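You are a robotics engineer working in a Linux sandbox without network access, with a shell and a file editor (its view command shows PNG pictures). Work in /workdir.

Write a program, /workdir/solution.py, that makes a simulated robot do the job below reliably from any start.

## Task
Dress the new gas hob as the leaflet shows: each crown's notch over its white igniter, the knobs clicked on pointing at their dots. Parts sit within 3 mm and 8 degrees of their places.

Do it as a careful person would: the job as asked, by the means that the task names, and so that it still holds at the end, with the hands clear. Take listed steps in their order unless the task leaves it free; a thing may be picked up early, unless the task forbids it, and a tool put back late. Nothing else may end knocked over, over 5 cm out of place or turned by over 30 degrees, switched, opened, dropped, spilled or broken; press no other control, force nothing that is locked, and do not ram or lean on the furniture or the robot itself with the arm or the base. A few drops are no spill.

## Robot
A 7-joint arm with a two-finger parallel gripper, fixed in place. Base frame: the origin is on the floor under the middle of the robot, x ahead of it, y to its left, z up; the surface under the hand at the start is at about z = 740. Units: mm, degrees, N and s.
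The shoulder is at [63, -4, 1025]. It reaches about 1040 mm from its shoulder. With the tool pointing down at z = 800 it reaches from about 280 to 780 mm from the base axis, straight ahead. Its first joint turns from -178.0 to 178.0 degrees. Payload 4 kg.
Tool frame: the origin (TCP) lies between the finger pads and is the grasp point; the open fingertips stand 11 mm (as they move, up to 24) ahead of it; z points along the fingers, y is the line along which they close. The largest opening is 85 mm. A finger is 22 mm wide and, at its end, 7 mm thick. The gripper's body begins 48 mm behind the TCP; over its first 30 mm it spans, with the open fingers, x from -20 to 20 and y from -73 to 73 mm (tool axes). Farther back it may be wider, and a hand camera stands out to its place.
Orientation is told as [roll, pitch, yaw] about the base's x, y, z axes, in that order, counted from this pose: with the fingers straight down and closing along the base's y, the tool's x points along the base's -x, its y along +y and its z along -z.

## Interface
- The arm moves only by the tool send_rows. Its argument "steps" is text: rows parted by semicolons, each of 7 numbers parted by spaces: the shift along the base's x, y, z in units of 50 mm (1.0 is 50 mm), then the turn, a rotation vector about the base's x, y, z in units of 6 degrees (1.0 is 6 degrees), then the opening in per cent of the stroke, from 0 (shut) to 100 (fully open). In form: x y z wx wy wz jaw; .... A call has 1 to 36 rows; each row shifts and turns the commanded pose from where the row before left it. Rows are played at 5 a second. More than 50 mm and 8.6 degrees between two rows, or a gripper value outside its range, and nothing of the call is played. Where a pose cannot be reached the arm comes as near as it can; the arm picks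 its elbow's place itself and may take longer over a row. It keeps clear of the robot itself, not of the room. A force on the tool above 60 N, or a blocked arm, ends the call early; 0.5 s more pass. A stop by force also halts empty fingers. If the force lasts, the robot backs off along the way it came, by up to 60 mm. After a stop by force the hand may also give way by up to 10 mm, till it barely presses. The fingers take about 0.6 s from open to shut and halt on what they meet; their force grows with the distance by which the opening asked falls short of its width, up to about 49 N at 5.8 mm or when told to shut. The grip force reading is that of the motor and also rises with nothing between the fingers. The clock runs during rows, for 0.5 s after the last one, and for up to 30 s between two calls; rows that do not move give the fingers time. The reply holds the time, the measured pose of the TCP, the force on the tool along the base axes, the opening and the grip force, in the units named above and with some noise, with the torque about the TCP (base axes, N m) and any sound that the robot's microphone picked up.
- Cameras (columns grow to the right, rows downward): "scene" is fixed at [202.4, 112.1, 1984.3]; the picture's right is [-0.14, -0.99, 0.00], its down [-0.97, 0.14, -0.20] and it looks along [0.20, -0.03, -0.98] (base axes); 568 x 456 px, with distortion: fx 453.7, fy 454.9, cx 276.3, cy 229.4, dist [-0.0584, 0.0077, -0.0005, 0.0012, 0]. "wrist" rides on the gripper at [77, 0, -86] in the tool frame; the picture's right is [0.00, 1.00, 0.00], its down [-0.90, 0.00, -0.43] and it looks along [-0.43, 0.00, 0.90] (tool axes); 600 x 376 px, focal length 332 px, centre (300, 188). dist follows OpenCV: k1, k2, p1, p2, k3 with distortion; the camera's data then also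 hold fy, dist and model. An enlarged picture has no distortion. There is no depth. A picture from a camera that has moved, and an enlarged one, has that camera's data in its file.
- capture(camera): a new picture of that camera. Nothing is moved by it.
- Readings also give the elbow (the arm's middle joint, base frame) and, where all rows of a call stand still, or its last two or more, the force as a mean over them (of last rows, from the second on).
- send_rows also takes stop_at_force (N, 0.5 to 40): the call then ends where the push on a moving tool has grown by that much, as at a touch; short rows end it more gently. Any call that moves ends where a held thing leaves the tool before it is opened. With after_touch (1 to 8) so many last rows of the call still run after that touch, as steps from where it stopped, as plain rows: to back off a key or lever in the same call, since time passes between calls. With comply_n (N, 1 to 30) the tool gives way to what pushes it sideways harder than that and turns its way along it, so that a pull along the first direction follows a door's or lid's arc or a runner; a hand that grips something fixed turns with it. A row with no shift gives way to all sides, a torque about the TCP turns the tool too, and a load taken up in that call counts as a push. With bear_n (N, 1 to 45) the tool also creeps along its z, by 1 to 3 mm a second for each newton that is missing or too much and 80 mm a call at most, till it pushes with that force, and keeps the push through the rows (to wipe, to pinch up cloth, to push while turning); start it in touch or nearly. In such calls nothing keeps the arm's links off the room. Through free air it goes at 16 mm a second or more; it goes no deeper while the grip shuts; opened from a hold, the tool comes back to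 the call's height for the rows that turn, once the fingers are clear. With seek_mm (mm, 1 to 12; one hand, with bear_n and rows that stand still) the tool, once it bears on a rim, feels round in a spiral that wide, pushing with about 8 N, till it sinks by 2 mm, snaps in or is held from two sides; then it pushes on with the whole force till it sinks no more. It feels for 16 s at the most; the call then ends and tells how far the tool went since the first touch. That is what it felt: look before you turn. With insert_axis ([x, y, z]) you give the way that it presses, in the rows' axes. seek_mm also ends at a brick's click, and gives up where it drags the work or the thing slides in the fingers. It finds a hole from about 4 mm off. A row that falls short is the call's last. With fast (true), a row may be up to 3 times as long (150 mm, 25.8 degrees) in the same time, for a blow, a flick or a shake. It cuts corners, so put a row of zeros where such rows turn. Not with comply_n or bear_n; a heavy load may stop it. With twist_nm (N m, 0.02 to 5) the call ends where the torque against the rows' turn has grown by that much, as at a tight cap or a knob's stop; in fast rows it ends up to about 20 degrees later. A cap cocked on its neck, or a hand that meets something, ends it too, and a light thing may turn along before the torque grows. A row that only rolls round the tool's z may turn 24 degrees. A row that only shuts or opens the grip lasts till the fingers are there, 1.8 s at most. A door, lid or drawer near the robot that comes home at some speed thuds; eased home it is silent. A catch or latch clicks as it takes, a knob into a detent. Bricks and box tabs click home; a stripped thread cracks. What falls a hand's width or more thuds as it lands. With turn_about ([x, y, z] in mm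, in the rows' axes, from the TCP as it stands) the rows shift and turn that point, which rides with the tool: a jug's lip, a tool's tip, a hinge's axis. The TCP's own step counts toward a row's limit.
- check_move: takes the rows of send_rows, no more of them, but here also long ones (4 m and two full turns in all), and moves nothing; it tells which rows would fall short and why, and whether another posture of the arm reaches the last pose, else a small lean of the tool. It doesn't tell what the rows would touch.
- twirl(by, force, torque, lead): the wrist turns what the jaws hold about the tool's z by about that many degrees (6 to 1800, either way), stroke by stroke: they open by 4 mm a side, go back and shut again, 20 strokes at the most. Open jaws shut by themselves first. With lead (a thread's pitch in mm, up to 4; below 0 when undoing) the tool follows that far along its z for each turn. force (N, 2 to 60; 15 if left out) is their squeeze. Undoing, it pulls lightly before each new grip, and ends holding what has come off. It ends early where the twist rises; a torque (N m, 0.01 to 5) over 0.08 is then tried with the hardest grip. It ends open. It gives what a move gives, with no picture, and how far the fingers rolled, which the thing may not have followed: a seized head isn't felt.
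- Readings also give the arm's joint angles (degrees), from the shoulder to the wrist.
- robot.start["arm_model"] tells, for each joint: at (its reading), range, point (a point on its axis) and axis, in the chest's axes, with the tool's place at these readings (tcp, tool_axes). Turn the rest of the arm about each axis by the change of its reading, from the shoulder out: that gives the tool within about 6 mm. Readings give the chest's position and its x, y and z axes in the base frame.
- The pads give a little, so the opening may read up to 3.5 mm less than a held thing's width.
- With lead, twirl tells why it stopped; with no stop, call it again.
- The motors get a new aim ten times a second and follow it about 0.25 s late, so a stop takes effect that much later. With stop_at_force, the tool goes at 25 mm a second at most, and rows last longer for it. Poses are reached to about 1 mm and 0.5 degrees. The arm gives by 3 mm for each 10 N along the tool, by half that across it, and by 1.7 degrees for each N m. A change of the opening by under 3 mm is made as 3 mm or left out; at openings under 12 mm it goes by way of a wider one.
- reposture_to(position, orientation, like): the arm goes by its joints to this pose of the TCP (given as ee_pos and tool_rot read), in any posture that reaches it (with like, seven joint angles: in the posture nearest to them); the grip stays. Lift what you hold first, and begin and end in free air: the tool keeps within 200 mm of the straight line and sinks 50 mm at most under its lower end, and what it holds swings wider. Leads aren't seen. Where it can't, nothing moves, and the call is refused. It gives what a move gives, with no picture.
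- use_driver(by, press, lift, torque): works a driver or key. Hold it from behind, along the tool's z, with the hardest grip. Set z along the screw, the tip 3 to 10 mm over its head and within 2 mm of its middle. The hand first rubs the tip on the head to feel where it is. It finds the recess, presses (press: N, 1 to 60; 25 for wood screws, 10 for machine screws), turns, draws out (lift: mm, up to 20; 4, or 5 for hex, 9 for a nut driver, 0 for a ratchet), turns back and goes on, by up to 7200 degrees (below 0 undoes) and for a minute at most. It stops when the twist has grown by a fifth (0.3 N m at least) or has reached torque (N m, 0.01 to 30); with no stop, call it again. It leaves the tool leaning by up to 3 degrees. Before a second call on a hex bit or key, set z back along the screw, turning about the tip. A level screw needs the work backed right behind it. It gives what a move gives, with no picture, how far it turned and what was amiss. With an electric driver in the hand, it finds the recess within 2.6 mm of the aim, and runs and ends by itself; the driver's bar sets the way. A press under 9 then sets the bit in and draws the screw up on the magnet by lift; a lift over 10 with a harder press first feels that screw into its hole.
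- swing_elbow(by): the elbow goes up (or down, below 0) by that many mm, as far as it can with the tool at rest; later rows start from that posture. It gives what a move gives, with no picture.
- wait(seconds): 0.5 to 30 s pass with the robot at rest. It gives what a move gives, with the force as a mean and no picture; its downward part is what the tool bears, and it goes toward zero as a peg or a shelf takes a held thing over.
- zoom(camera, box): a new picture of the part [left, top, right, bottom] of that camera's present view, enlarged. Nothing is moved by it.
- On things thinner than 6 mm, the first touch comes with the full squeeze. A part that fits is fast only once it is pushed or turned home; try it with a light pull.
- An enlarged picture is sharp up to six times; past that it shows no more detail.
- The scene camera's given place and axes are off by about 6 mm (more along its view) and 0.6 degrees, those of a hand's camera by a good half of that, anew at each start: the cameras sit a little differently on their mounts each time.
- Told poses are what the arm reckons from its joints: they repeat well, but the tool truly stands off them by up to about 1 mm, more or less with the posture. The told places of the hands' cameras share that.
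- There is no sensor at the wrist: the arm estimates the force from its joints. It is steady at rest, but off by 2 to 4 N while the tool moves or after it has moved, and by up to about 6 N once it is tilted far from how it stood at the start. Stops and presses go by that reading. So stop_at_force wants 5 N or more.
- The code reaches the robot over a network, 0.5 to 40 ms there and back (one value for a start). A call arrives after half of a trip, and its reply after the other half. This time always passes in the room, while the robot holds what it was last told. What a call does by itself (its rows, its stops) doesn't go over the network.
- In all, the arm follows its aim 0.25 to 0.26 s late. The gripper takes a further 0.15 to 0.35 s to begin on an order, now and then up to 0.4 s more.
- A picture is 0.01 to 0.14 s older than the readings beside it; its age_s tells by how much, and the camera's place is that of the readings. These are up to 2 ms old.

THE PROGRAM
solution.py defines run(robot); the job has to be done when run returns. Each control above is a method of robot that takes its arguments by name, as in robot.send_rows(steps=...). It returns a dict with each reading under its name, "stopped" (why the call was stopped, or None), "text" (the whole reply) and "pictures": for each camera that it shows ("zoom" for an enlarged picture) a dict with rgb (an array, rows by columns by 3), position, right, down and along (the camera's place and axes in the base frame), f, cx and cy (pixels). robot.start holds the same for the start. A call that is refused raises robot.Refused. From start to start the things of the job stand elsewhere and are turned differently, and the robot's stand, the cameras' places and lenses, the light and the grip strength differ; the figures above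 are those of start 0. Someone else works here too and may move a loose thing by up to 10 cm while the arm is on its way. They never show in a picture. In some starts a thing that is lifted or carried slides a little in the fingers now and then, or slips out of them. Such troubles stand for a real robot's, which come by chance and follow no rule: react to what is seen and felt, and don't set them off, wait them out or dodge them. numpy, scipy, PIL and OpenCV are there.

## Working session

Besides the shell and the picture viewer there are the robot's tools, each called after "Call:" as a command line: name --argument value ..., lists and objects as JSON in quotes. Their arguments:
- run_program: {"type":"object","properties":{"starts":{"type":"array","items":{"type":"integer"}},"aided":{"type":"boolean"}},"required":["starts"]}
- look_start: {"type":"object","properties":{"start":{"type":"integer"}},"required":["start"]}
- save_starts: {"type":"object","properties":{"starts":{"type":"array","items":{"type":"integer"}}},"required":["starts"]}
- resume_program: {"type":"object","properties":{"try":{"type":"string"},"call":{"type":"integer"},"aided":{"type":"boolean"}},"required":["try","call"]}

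Start 0 reads:
clock: 0.0
ee_pos: [366.7, 277.3, 1087.6]
tool_rot: [0.0, 0.0, -0.1]
force: [0.0, 0.0, 0.0]
moment: [0.0, 0.0, 0.0]
grip_width: 85.1
finger_force: 0.1
joint angles: [34.9, 14.4, -9.4, 82.4, 2.3, 83.5, 135.7]
elbow: [148.1, 54.9, 1433.2]
chest position: [-0.1, -0.1, 1024.7]
chest axes: [[1.0, -0.0004, 0.0], [0.0004, 1.0, 0.0], [0.0, 0.0, 1.0]]
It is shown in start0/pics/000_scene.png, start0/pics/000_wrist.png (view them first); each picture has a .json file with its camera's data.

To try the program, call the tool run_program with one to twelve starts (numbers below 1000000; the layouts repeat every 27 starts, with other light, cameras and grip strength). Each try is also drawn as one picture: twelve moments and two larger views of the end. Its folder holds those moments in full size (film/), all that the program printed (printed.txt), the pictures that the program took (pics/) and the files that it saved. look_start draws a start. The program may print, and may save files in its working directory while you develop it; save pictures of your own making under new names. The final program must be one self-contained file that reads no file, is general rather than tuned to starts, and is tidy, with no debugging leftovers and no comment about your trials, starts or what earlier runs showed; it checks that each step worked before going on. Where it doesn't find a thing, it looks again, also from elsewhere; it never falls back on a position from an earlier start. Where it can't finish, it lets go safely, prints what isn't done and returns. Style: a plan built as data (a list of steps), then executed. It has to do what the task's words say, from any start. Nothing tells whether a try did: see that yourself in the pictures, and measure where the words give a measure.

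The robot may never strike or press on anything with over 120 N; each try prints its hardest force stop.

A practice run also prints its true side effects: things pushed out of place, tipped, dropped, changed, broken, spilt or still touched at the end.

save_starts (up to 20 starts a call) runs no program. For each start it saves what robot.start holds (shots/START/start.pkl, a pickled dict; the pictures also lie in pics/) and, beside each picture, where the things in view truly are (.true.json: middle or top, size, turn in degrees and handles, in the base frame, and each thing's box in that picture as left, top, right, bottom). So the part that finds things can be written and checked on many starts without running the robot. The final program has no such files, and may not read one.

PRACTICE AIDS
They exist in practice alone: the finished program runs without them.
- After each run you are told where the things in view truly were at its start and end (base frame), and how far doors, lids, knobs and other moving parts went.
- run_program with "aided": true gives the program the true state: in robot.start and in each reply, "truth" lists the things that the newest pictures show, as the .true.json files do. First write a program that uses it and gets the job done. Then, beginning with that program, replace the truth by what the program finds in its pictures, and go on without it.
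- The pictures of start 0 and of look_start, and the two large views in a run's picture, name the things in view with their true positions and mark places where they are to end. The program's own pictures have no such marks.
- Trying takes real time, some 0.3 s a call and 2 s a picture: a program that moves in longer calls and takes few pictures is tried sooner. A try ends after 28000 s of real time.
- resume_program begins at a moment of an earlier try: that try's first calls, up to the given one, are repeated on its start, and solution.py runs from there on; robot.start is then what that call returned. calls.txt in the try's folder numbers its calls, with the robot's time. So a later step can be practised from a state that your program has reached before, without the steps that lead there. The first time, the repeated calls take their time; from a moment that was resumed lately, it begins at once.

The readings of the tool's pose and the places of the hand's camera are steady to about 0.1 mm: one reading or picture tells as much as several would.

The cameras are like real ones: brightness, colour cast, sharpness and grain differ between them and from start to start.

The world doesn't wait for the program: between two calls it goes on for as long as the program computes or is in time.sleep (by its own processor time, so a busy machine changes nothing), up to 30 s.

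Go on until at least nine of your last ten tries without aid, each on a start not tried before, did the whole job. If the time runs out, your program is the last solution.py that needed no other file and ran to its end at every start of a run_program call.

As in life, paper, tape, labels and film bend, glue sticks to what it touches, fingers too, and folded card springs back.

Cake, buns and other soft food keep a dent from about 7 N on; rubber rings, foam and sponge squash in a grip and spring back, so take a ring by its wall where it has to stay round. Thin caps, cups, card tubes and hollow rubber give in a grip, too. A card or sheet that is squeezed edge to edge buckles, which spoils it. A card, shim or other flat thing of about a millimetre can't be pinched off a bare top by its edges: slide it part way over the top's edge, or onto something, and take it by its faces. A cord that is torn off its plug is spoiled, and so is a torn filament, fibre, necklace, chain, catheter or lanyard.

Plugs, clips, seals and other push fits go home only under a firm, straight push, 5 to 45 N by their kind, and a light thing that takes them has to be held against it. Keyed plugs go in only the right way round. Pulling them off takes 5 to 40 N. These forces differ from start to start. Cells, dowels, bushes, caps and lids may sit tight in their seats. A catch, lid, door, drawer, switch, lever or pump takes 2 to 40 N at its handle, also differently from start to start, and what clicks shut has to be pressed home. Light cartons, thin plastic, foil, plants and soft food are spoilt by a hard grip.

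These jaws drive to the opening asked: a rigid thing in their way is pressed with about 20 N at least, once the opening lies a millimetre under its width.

```bash
cd /workdir && ls -laR . | head -50 && cat start0/pics/*.json
```

```text
.:
total 16
drwxr-xr-x  4 agent agent 4096 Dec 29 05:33 .
drwxr-xr-x 22 root  root  4096 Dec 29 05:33 ..
drwxr-xr-x  2 agent agent 4096 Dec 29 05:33 pics
drwxr-xr-x  3 agent agent 4096 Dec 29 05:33 start0

./pics:
total 8
drwxr-xr-x 2 agent agent 4096 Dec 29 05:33 .
drwxr-xr-x 4 agent agent 4096 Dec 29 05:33 ..

./start0:
total 12
drwxr-xr-x 3 agent agent 4096 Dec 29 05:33 .
drwxr-xr-x 4 agent agent 4096 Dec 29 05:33 ..
drwxr-xr-x 2 agent agent 4096 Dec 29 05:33 pics

./start0/pics:
total 628
drwxr-xr-x 2 agent agent   4096 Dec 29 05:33 .
drwxr-xr-x 3 agent agent   4096 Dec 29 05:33 ..
-rw-r--r-- 1 agent agent    275 Jan  1  1970 000_scene.json
-rw-r--r-- 1 agent agent 321422 Jan  1  1970 000_scene.png
-rw-r--r-- 1 agent agent    192 Jan  1  1970 000_wrist.json
-rw-r--r-- 1 agent agent 300083 Jan  1  1970 000_wrist.png
{"position": [202.4, 112.1, 1984.3], "right": [-0.1438, -0.9896, 0.0], "down": [-0.9693, 0.1408, -0.2016], "along": [0.1995, -0.029, -0.9795], "f": 453.7, "cx": 276.3, "cy": 229.4, "fy": 454.9, "dist": [-0.0584, 0.0077, -0.0005, 0.0012, 0], "model": "radial", "age_s": 0.031}{"position": [289.9, 276.9, 1174.4], "right": [0.0007, 1.0, -0.0008], "down": [0.9033, -0.0002, 0.429], "along": [0.429, -0.001, -0.9033], "f": 331.9, "cx": 300.0, "cy": 188.0, "age_s": 0.034}
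```

View /workdir/start0/pics/000_scene.png

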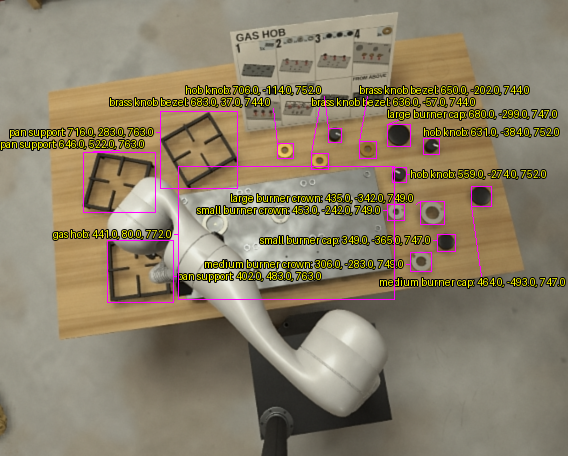

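View /workdir/start0/pics/000_wrist.png

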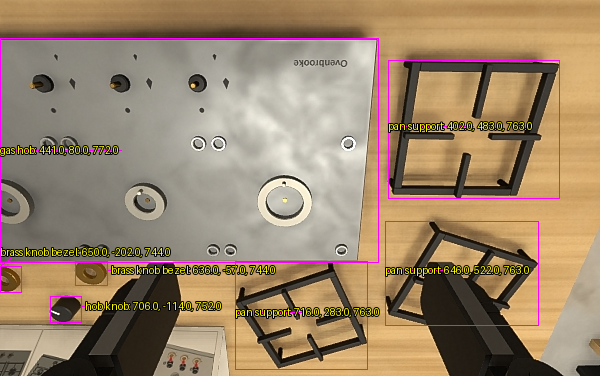

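Call:
save_starts --starts '[0,1,2,3,4,5,6,7,8,9,10,11,12,13]'

```text
shots/0: start.pkl, pics/000_scene.true.json, pics/000_wrist.true.json
shots/1: start.pkl, pics/000_scene.true.json, pics/000_wrist.true.json
shots/2: start.pkl, pics/000_scene.true.json, pics/000_wrist.true.json
shots/3: start.pkl, pics/000_scene.true.json, pics/000_wrist.true.json
shots/4: start.pkl, pics/000_scene.true.json, pics/000_wrist.true.json
shots/5: start.pkl, pics/000_scene.true.json, pics/000_wrist.true.json
shots/6: start.pkl, pics/000_scene.true.json, pics/000_wrist.true.json
shots/7: start.pkl, pics/000_scene.true.json, pics/000_wrist.true.json
shots/8: start.pkl, pics/000_scene.true.json, pics/000_wrist.true.json
shots/9: start.pkl, pics/000_scene.true.json, pics/000_wrist.true.json
shots/10: start.pkl, pics/000_scene.true.json, pics/000_wrist.true.json
shots/11: start.pkl, pics/000_scene.true.json, pics/000_wrist.true.json
shots/12: start.pkl, pics/000_scene.true.json, pics/000_wrist.true.json
shots/13: start.pkl, pics/000_scene.true.json, pics/000_wrist.true.json
```

```bash
cd /workdir && cat > solution.py <<'EOF'
def run(robot):
    s = robot.start
    for k, v in s.items():
        if k not in ("pictures",):
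            print(k, v)
    r = robot.zoom(camera="scene", box=[225, 5, 405, 140])
    print(r["text"])
    print({k: v for k, v in r["pictures"]["zoom"].items() if k != "rgb"}, r["pictures"]["zoom"]["rgb"].shape)
    robot.zoom(camera="scene", box=[228, 15, 322, 90])
    robot.zoom(camera="scene", box=[310, 8, 404, 83])
    robot.zoom(camera="scene", box=[228, 65, 322, 140])
    robot.zoom(camera="scene", box=[310, 58, 404, 133])
    robot.zoom(camera="scene", box=[370, 170, 500, 280])
EOF
nproc; free -g; python3 -c "import cv2, scipy, numpy; print(cv2.__version__, scipy.__version__, numpy.__version__)"; pip list 2>/dev/null | head -50
```

```text
2
               total        used        free      shared  buff/cache   available
Mem:               3           0           3           0           0           3
Swap:              0           0           0
4.12.0 1.16.1 2.3.5
```

Call:
run_program --starts '[0]' --aided true

```text
start 0: the program ran to its end; ended at 0 s after 6 calls; force stops 0; side effects: none; picture: runs/002_start0/film.png
truly, at the start (base frame, mm): large burner crown middle [435.0, -342.0, 749.0], turned 12.0 degrees; small burner crown middle [453.0, -242.0, 749.0], turned 4.0 degrees; medium burner crown middle [306.0, -283.0, 749.0], turned 137.0 degrees; large burner cap middle [680.0, -299.0, 747.0], turned -166.0 degrees; small burner cap middle [349.0, -365.0, 747.0], turned 2.0 degrees; medium burner cap middle [464.0, -493.0, 747.0], turned 52.0 degrees; brass knob bezel middle [636.0, -57.0, 744.0], turned 65.0 degrees; brass knob bezel middle [683.0, 37.0, 744.0], turned 158.0 degrees; brass knob bezel middle [650.0, -202.0, 744.0], turned -13.0 degrees; pan support middle [402.0, 483.0, 763.0], turned 89.0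 degrees; pan support middle [646.0, 522.0, 763.0], turned -19.0 degrees; pan support middle [716.0, 283.0, 763.0], turned 22.0 degrees; hob knob middle [706.0, -114.0, 752.0], turned 145.0 degrees; hob knob middle [559.0, -274.0, 752.0], turned -35.0 degrees; hob knob middle [631.0, -384.0, 752.0], turned 148.0 degrees; gas hob middle [441.0, 80.0, 772.0], turned -90.0 degrees
truly, at the end (base frame, mm): large burner crown middle [435.0, -342.0, 749.0], turned 12.0 degrees; small burner crown middle [453.0, -242.0, 749.0], turned 4.0 degrees; medium burner crown middle [306.0, -283.0, 749.0], turned 137.0 degrees; large burner cap middle [680.0, -299.0, 747.0], turned -166.0 degrees; small burner cap middle [349.0, -365.0, 747.0], turned 2.0 degrees; medium burner cap middle [464.0, -493.0, 747.0], turned 52.0 degrees; brass knob bezel middle [636.0, -57.0, 744.0], turned 65.0 degrees; brass knob bezel middle [683.0, 37.0, 744.0], turned 158.0 degrees; brass knob bezel middle [650.0, -202.0, 744.0], turned -13.0 degrees; pan support middle [402.0, 483.0, 763.0], turned 89.0 degrees; pan support middle [646.0, 522.0, 763.0], turned -19.0 degrees; pan support middle [716.0, 283.0, 763.0], turned 22.0 degrees; hob knob middle [706.0, -114.0, 752.0], turned 145.0 degrees; hob knob middle [559.0, -274.0, 752.0], turned -35.0 degrees; hob knob middle [631.0, -384.0, 752.0], turned 148.0 degrees; gas hob middle [441.0, 80.0, 772.0], turned -90.0 degrees
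56.0, 15.0], 'yaw': 52.0, 'tilt': 0, 'foot_top_z': [740.0, 755.0]}, {'name': 'brass knob bezel', 'centre': [636.0, -57.0, 744.0], 'size': [44.0, 44.0, 8.0], 'yaw': 65.0, 'tilt': 0, 'foot_top_z': [740.0, 748.0]}, {'name': 'brass knob bezel', 'centre': [683.0, 37.0, 744.0], 'size': [44.0, 44.0, 8.0], 'yaw': 158.0, 'tilt': 0, 'foot_top_z': [740.0, 748.0]}, {'name': 'brass knob bezel', 'centre': [650.0, -202.0, 744.0], 'size': [44.0, 44.0, 8.0], 'yaw': -13.0, 'tilt': 0, 'foot_top_z': [740.0, 748.0]}, {'name': 'pan support', 'centre': [402.0, 483.0, 763.0], 'size': [164.0, 164.0, 47.0], 'yaw': 89.0, 'tilt': 0, 'foot_top_z': [740.0, 787.0]}, {'name': 'pan support', 'centre': [646.0, 522.0, 763.0], 'size': [164.0, 164.0, 47.0], 'yaw': -19.0, 'tilt': 0, 'foot_top_z': [740.0, 787.0]}, {'name': 'pan support', 'centre': [716.0, 283.0, 763.0], 'size': [164.0, 164.0, 47.0], 'yaw': 22.0, 'tilt': 0, 'foot_top_z': [740.0, 787.0]}, {'name': 'hob knob', 'centre': [706.0, -114.0, 752.0], 'size': [36.0, 36.0, 25.0], 'yaw': 145.0, 'tilt': 0, 'foot_top_z': [740.0, 765.0]}, {'name': 'hob knob', 'centre': [559.0, -274.0, 752.0], 'size': [36.0, 36.0, 25.0], 'yaw': -35.0, 'tilt': 0, 'foot_top_z': [740.0, 765.0]}, {'name': 'hob knob', 'centre': [631.0, -384.0, 752.0], 'size': [36.0, 36.0, 25.0], 'yaw': 148.0, 'tilt': 0, 'foot_top_z': [740.0, 765.0]}, {'name': 'gas hob', 'centre': [441.0, 80.0, 772.0], 'size': [560.0, 291.0, 65.0], 'yaw': -90.0, 'tilt': 0, 'foot_top_z': [740.0, 805.0]}]
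arm_model {'at': [34.92, 14.35, -9.38, 82.38, 2.34, 83.48, 135.66], 'range': [[-175.0, 175.0], [-126.0, 126.0], [-175.0, 175.0], [2.0, 145.0], [-175.0, 175.0], [-117.0, 117.0], [-175.0, 175.0]], 'point': [[60.0, 0.0, -128.4], [63.1, -4.4, 0.0], [109.5, 20.2, 203.8], [147.8, 54.6, 407.9], [291.6, 203.8, 384.4], [366.9, 277.4, 372.3], [366.7, 277.4, 204.9]], 'axis': [[0.0, 0.0, 1.0], [-0.5724, 0.82, 0.0], [-0.2032, -0.1419, -0.9688], [-0.6942, 0.7187, 0.0404], [-0.7113, -0.6935, 0.1139], [-0.6981, 0.716, -0.0001], [0.0001, 0.0003, 1.0]], 'slides': [False, False, False, False, False, False, False], 'tcp': [366.7, 277.4, 62.8], 'tool_axes': [[-1.0, 0.0011, 0.0001], [0.0011, 1.0, -0.0003], [-0.0001, -0.0003, -1.0]]}
3.10 times; it has an f, cx and cy of its own
{'position': array([ 202.4,  112.1, 1984.3]), 'right': array([-0.1438, -0.9896,  0.    ]), 'down': array([-0.9693,  0.1408, -0.2016]), 'along': array([ 0.1995, -0.029 , -0.9795]), 'f': 1407.8, 'cx': 162.0, 'cy': 718.4, 'age_s': 0.051} (453, 568, 3)
```

```bash
cd /workdir && ls -R runs | head -60; cat runs/002_start0/printed.txt | cut -c1-1500; cat shots/0/pics/000_wrist.true.json
```

```text
runs:
002_start0

runs/002_start0:
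calls.txt
film
film.png
pics
printed.txt
solution.py

runs/002_start0/film:
00_0s.png
01_0s.png
02_0s.png
03_0s.png
04_0s.png
05_0s.png
06_0s.png
07_0s.png
08_0s.png
09_0s.png
10_0s.png
11_0s.png

runs/002_start0/pics:
000_scene.json
000_scene.png
000_wrist.json
000_wrist.png
001_zoom.json
001_zoom.png
002_zoom.json
002_zoom.png
003_zoom.json
003_zoom.png
004_zoom.json
004_zoom.png
005_zoom.json
005_zoom.png
006_zoom.json
006_zoom.png
stopped None
text clock: 0.0
ee_pos: [366.7, 277.3, 1087.6]
tool_rot: [0.0, 0.0, -0.1]
force: [0.0, 0.0, 0.0]
moment: [0.0, 0.0, 0.0]
grip_width: 85.1
finger_force: 0.1
joint angles: [34.9, 14.4, -9.4, 82.4, 2.3, 83.5, 135.7]
elbow: [148.1, 54.9, 1433.2]
chest position: [-0.1, -0.1, 1024.7]
chest axes: [[1.0, -0.0004, 0.0], [0.0004, 1.0, 0.0], [0.0, 0.0, 1.0]]
clock 0.0
ee_pos [366.7, 277.3, 1087.6]
tool_rot [0.0, 0.0, -0.1]
force [0.0, 0.0, 0.0]
moment [0.0, 0.0, 0.0]
grip_width 85.1
finger_force 0.1
joint angles [34.9, 14.4, -9.4, 82.4, 2.3, 83.5, 135.7]
elbow [148.1, 54.9, 1433.2]
chest position [-0.1, -0.1, 1024.7]
chest axes [[1.0, -0.0004, 0.0], [0.0004, 1.0, 0.0], [0.0, 0.0, 1.0]]
truth [{'name': 'large burner crown', 'centre': [435.0, -342.0, 749.0], 'size': [64.0, 64.0, 19.0], 'yaw': 12.0, 'tilt': 0, 'foot_top_z': [740.0, 759.0]}, {'name': 'small burner crown', 'centre': [453.0, -242.0, 749.0], 'size': [44.0, 43.0, 19.0], 'yaw': 4.0, 'tilt': 0, 'foot_top_z': [740.0, 759.0]}, {'name': 'medium burner crown', 'centre': [306.0, -283.0, 749.0], 'size': [54.0, 54.0, 19.0], 'yaw': 137.0, 'tilt': 0, 'foot_top_z': [740.0, 759.0]}, {'name': 'large burner cap', 'centre': [680.0, -299.0, 747.0], 'size': [66.0, 66.0, 15.0], 'yaw': -166.0, 'tilt': 0, 'foot_top_z': [740.0, 755.0]}, {'name': 'small burner cap', 'centre': [349.0, -365.0, 747.0], 'size':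 [46.0, 46.0, 15.0], 'yaw': 2.0, 'tilt': 0, 'foot_top_z': [740.0, 755.0]}, {'name': 'medium burner cap', 'centre': [464.0, -493.0, 747.0], 'size': [56.0, 56.0, 15.0], 'yaw': 52.0, 'tilt': 0, 'foot_top_z': [740.0, 755.0]}, {'name': 'brass knob bezel', 'centre': [636.0, -57.0, 744.0], 'size': [44.0, 44.0, 8.0], 'yaw': 65.0, 'tilt': 0, 'foot_top_z': [740.0, 748.0]}, {'name': 'brass knob bezel', 'centre': [683.0, 37.0, 744.0], 'size': [44.0, 44.0, 8.0], 'yaw': 158.0, 'tilt': 0, 'foot_top_z': [740.0, 748.0]}, {'name': 'brass knob bezel', 'centre': [650.0, -202.0, 744.0], 'size': [44.0, 44.0, 8.0], 'yaw': -13.0, 'tilt': 0, 'foot_top_z': [740.0, 748.0]}, {'name': 'pan support', 'centre': [402.0, 483.0, 763.0], 'size': [164.0, 164.0, 47.0], 'yaw': 89.0, 'tilt': 0, 'foot_top_z': [740.0, 787.0]}, {'name': 'pan support', 'centre'
arm_model {'at': [34.92, 14.35, -9.38, 82.38, 2.34, 83.48, 135.66], 'range': [[-175.0, 175.0], [-126.0, 126.0], [-175.0, 175.0], [2.0, 145.0], [-175.0, 175.0], [-117.0, 117.0], [-175.0, 175.0]], 'point': [[60.0, 0.0, -128.4], [63.1, -4.4, 0.0], [109.5, 20.2, 203.8], [147.8, 54.6, 407.9], [291.6, 203.8, 384.4], [366.9, 277.4, 372.3], [366.7, 277.4, 204.9]], 'axis': [[0.0, 0.0, 1.0], [-0.5724, 0.82, 0.0], [-0.2032, -0.1419, -0.9688], [-0.6942, 0.7187, 0.0404], [-0.7113, -0.6935, 0.1139], [-0.6981, 0.716, -0.0001], [0.0001, 0.0003, 1.0]], 'slides': [False, False, False, False, False, False, False], 'tcp': [366.7, 277.4, 62.8], 'tool_axes': [[-1.0, 0.0011, 0.0001], [0.0011, 1.0, -0.0003], [-0.0001, -0.0003, -1.0]]}
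3.10 times; it has an f, cx and cy of its own
{'position': array([ 202.4,  112.1, 1984.3]), 'right': array([-0.1438, -0.9896,  0.    ]), 'down': array([-0.9693,  0.1408, -0.2016]), 'along': array([ 0.1995, -0.029 , -0.9795]), 'f': 1407.8, 'cx': 162.0, 'cy': 718.4, 'age_s': 0.051} (453, 568, 3)
{"time_s": 0.0, "things": [{"name": "large burner crown", "centre": [435.0, -342.0, 749.0], "size": [64.0, 64.0, 19.0], "yaw": 12.0, "tilt": 0, "foot_top_z": [740.0, 759.0]}, {"name": "small burner crown", "centre": [453.0, -242.0, 749.0], "size": [44.0, 43.0, 19.0], "yaw": 4.0, "tilt": 0, "foot_top_z": [740.0, 759.0]}, {"name": "medium burner crown", "centre": [306.0, -283.0, 749.0], "size": [54.0, 54.0, 19.0], "yaw": 137.0, "tilt": 0, "foot_top_z": [740.0, 759.0]}, {"name": "large burner cap", "centre": [680.0, -299.0, 747.0], "size": [66.0, 66.0, 15.0], "yaw": -166.0, "tilt": 0, "foot_top_z": [740.0, 755.0]}, {"name": "small burner cap", "centre": [349.0, -365.0, 747.0], "size": [46.0, 46.0, 15.0], "yaw": 2.0, "tilt": 0, "foot_top_z": [740.0, 755.0]}, {"name": "medium burner cap", "centre": [464.0, -493.0, 747.0], "size": [56.0, 56.0, 15.0], "yaw": 52.0, "tilt": 0, "foot_top_z": [740.0, 755.0]}, {"name": "brass knob bezel", "centre": [636.0, -57.0, 744.0], "size": [44.0, 44.0, 8.0], "yaw": 65.0, "tilt": 0, "foot_top_z": [740.0, 748.0], "box": [75, 261, 107, 285]}, {"name": "brass knob bezel", "centre": [683.0, 37.0, 744.0], "size": [44.0, 44.0, 8.0], "yaw": 158.0, "tilt": 0, "foot_top_z": [740.0, 748.0]}, {"name": "brass knob bezel", "centre": [650.0, -202.0, 744.0], "size": [44.0, 44.0, 8.0], "yaw": -13.0, "tilt": 0, "foot_top_z": [740.0, 748.0], "box": [0, 266, 21, 292]}, {"name": "pan support", "centre": [402.0, 483.0, 763.0], "size": [164.0, 164.0, 47.0], "yaw": 89.0, "tilt":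 0, "foot_top_z": [740.0, 787.0], "box": [388, 60, 559, 198]}, {"name": "pan support", "centre": [646.0, 522.0, 763.0], "size": [164.0, 164.0, 47.0], "yaw": -19.0, "tilt": 0, "foot_top_z": [740.0, 787.0], "box": [385, 221, 538, 325]}, {"name": "pan support", "centre": [716.0, 283.0, 763.0], "size": [164.0, 164.0, 47.0], "yaw": 22.0, "tilt": 0, "foot_top_z": [740.0, 787.0], "box": [235, 261, 367, 369]}, {"name": "hob knob", "centre": [706.0, -114.0, 752.0], "size": [36.0, 36.0, 25.0], "yaw": 145.0, "tilt": 0, "foot_top_z": [740.0, 765.0], "box": [50, 296, 81, 322]}, {"name": "hob knob", "centre": [559.0, -274.0, 752.0], "size": [36.0, 36.0, 25.0], "yaw": -35.0, "tilt": 0, "foot_top_z": [740.0, 765.0]}, {"name": "hob knob", "centre": [631.0, -384.0, 752.0], "size": [36.0, 36.0, 25.0], "yaw": 148.0, "tilt": 0, "foot_top_z": [740.0, 765.0]}, {"name": "gas hob", "centre": [441.0, 80.0, 772.0], "size": [560.0, 291.0, 65.0], "yaw": -90.0, "tilt": 0, "foot_top_z": [740.0, 805.0], "box": [0, 38, 378, 262]}]}
```

View /workdir/runs/002_start0/pics/001_zoom.png

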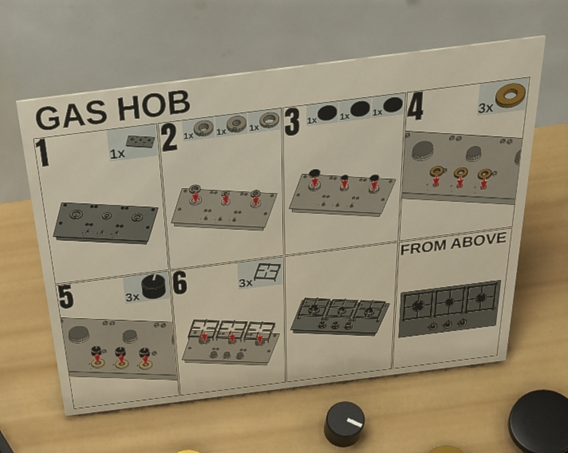

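View /workdir/runs/002_start0/pics/006_zoom.png

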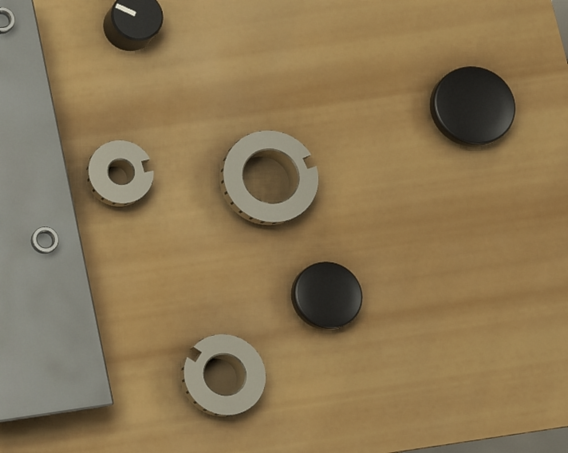

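View /workdir/runs/002_start0/film.png

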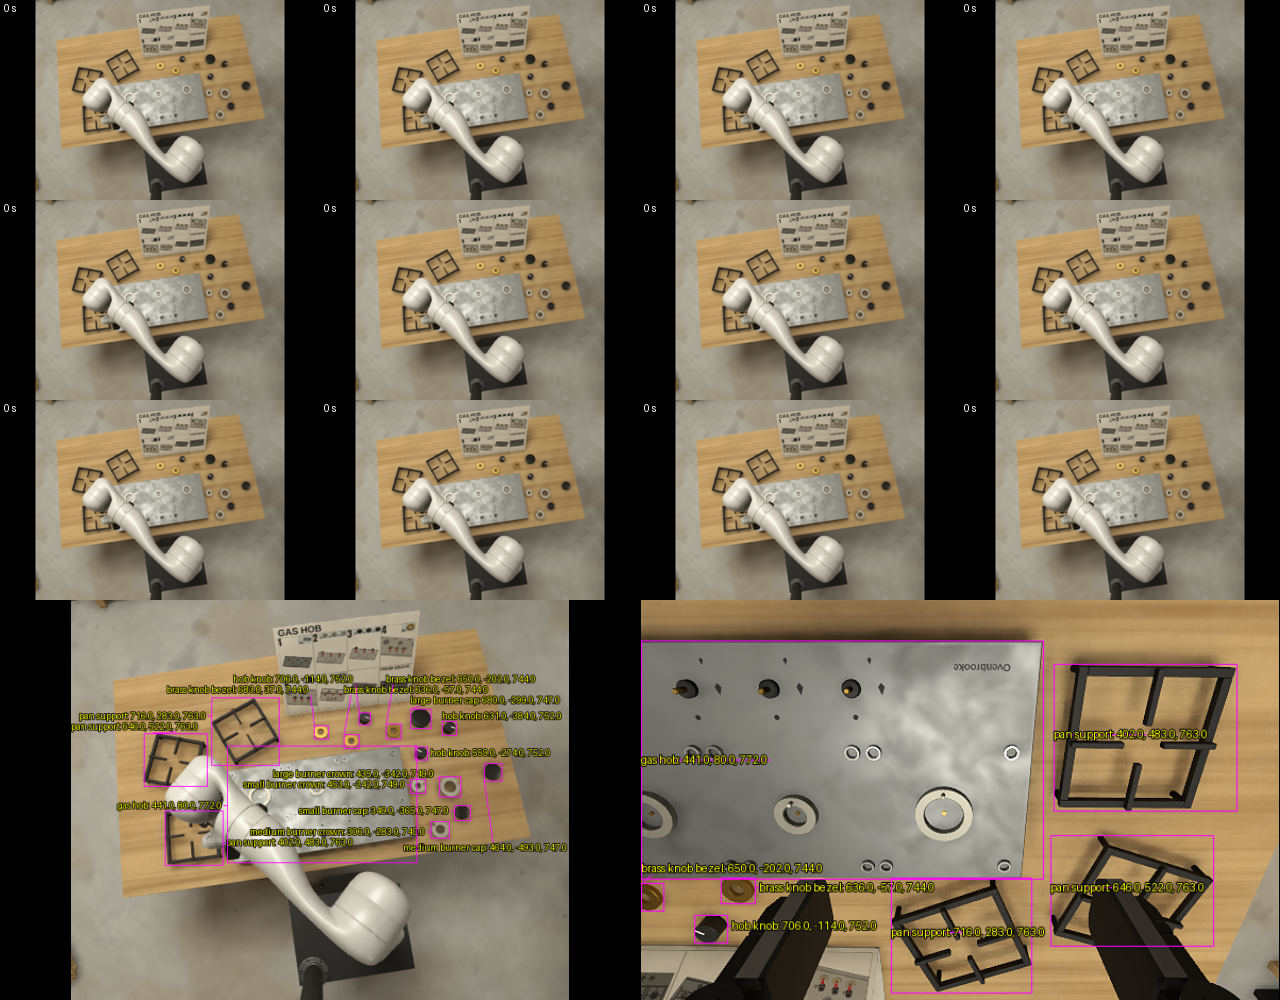

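```bash
cd /workdir && mkdir -p dev && cat > dev/mont.py <<'EOF'
import sys, cv2, numpy as np
def mont(files, out, cols=2, scale=1.0):
    ims=[cv2.imread(f) if isinstance(f,str) else f for f in files]
    if scale!=1: ims=[cv2.resize(i,None,fx=scale,fy=scale,interpolation=cv2.INTER_AREA if scale<1 else cv2.INTER_CUBIC) for i in ims]
    h=max(i.shape[0] for i in ims); w=max(i.shape[1] for i in ims)
    rows=(len(ims)+cols-1)//cols
    M=np.zeros((rows*h,cols*w,3),np.uint8)
    for k,i in enumerate(ims):
        M[k//cols*h:k//cols*h+i.shape[0],k%cols*w:k%cols*w+i.shape[1]]=i
    cv2.imwrite(out,M)
if __name__=="__main__":
    mont(sys.argv[4:],sys.argv[1],int(sys.argv[2]),float(sys.argv[3]))
EOF
python3 dev/mont.py dev/a.png 2 1.2 runs/002_start0/pics/00[2-5]_zoom.png
python3 dev/mont.py dev/b.png 3 1 shots/{1,2,3,4,5,6}/pics/000_scene.png
python3 dev/mont.py dev/c.png 3 1 shots/{7,8,9,10,11,12}/pics/000_scene.png
```

```text
(no output)
```

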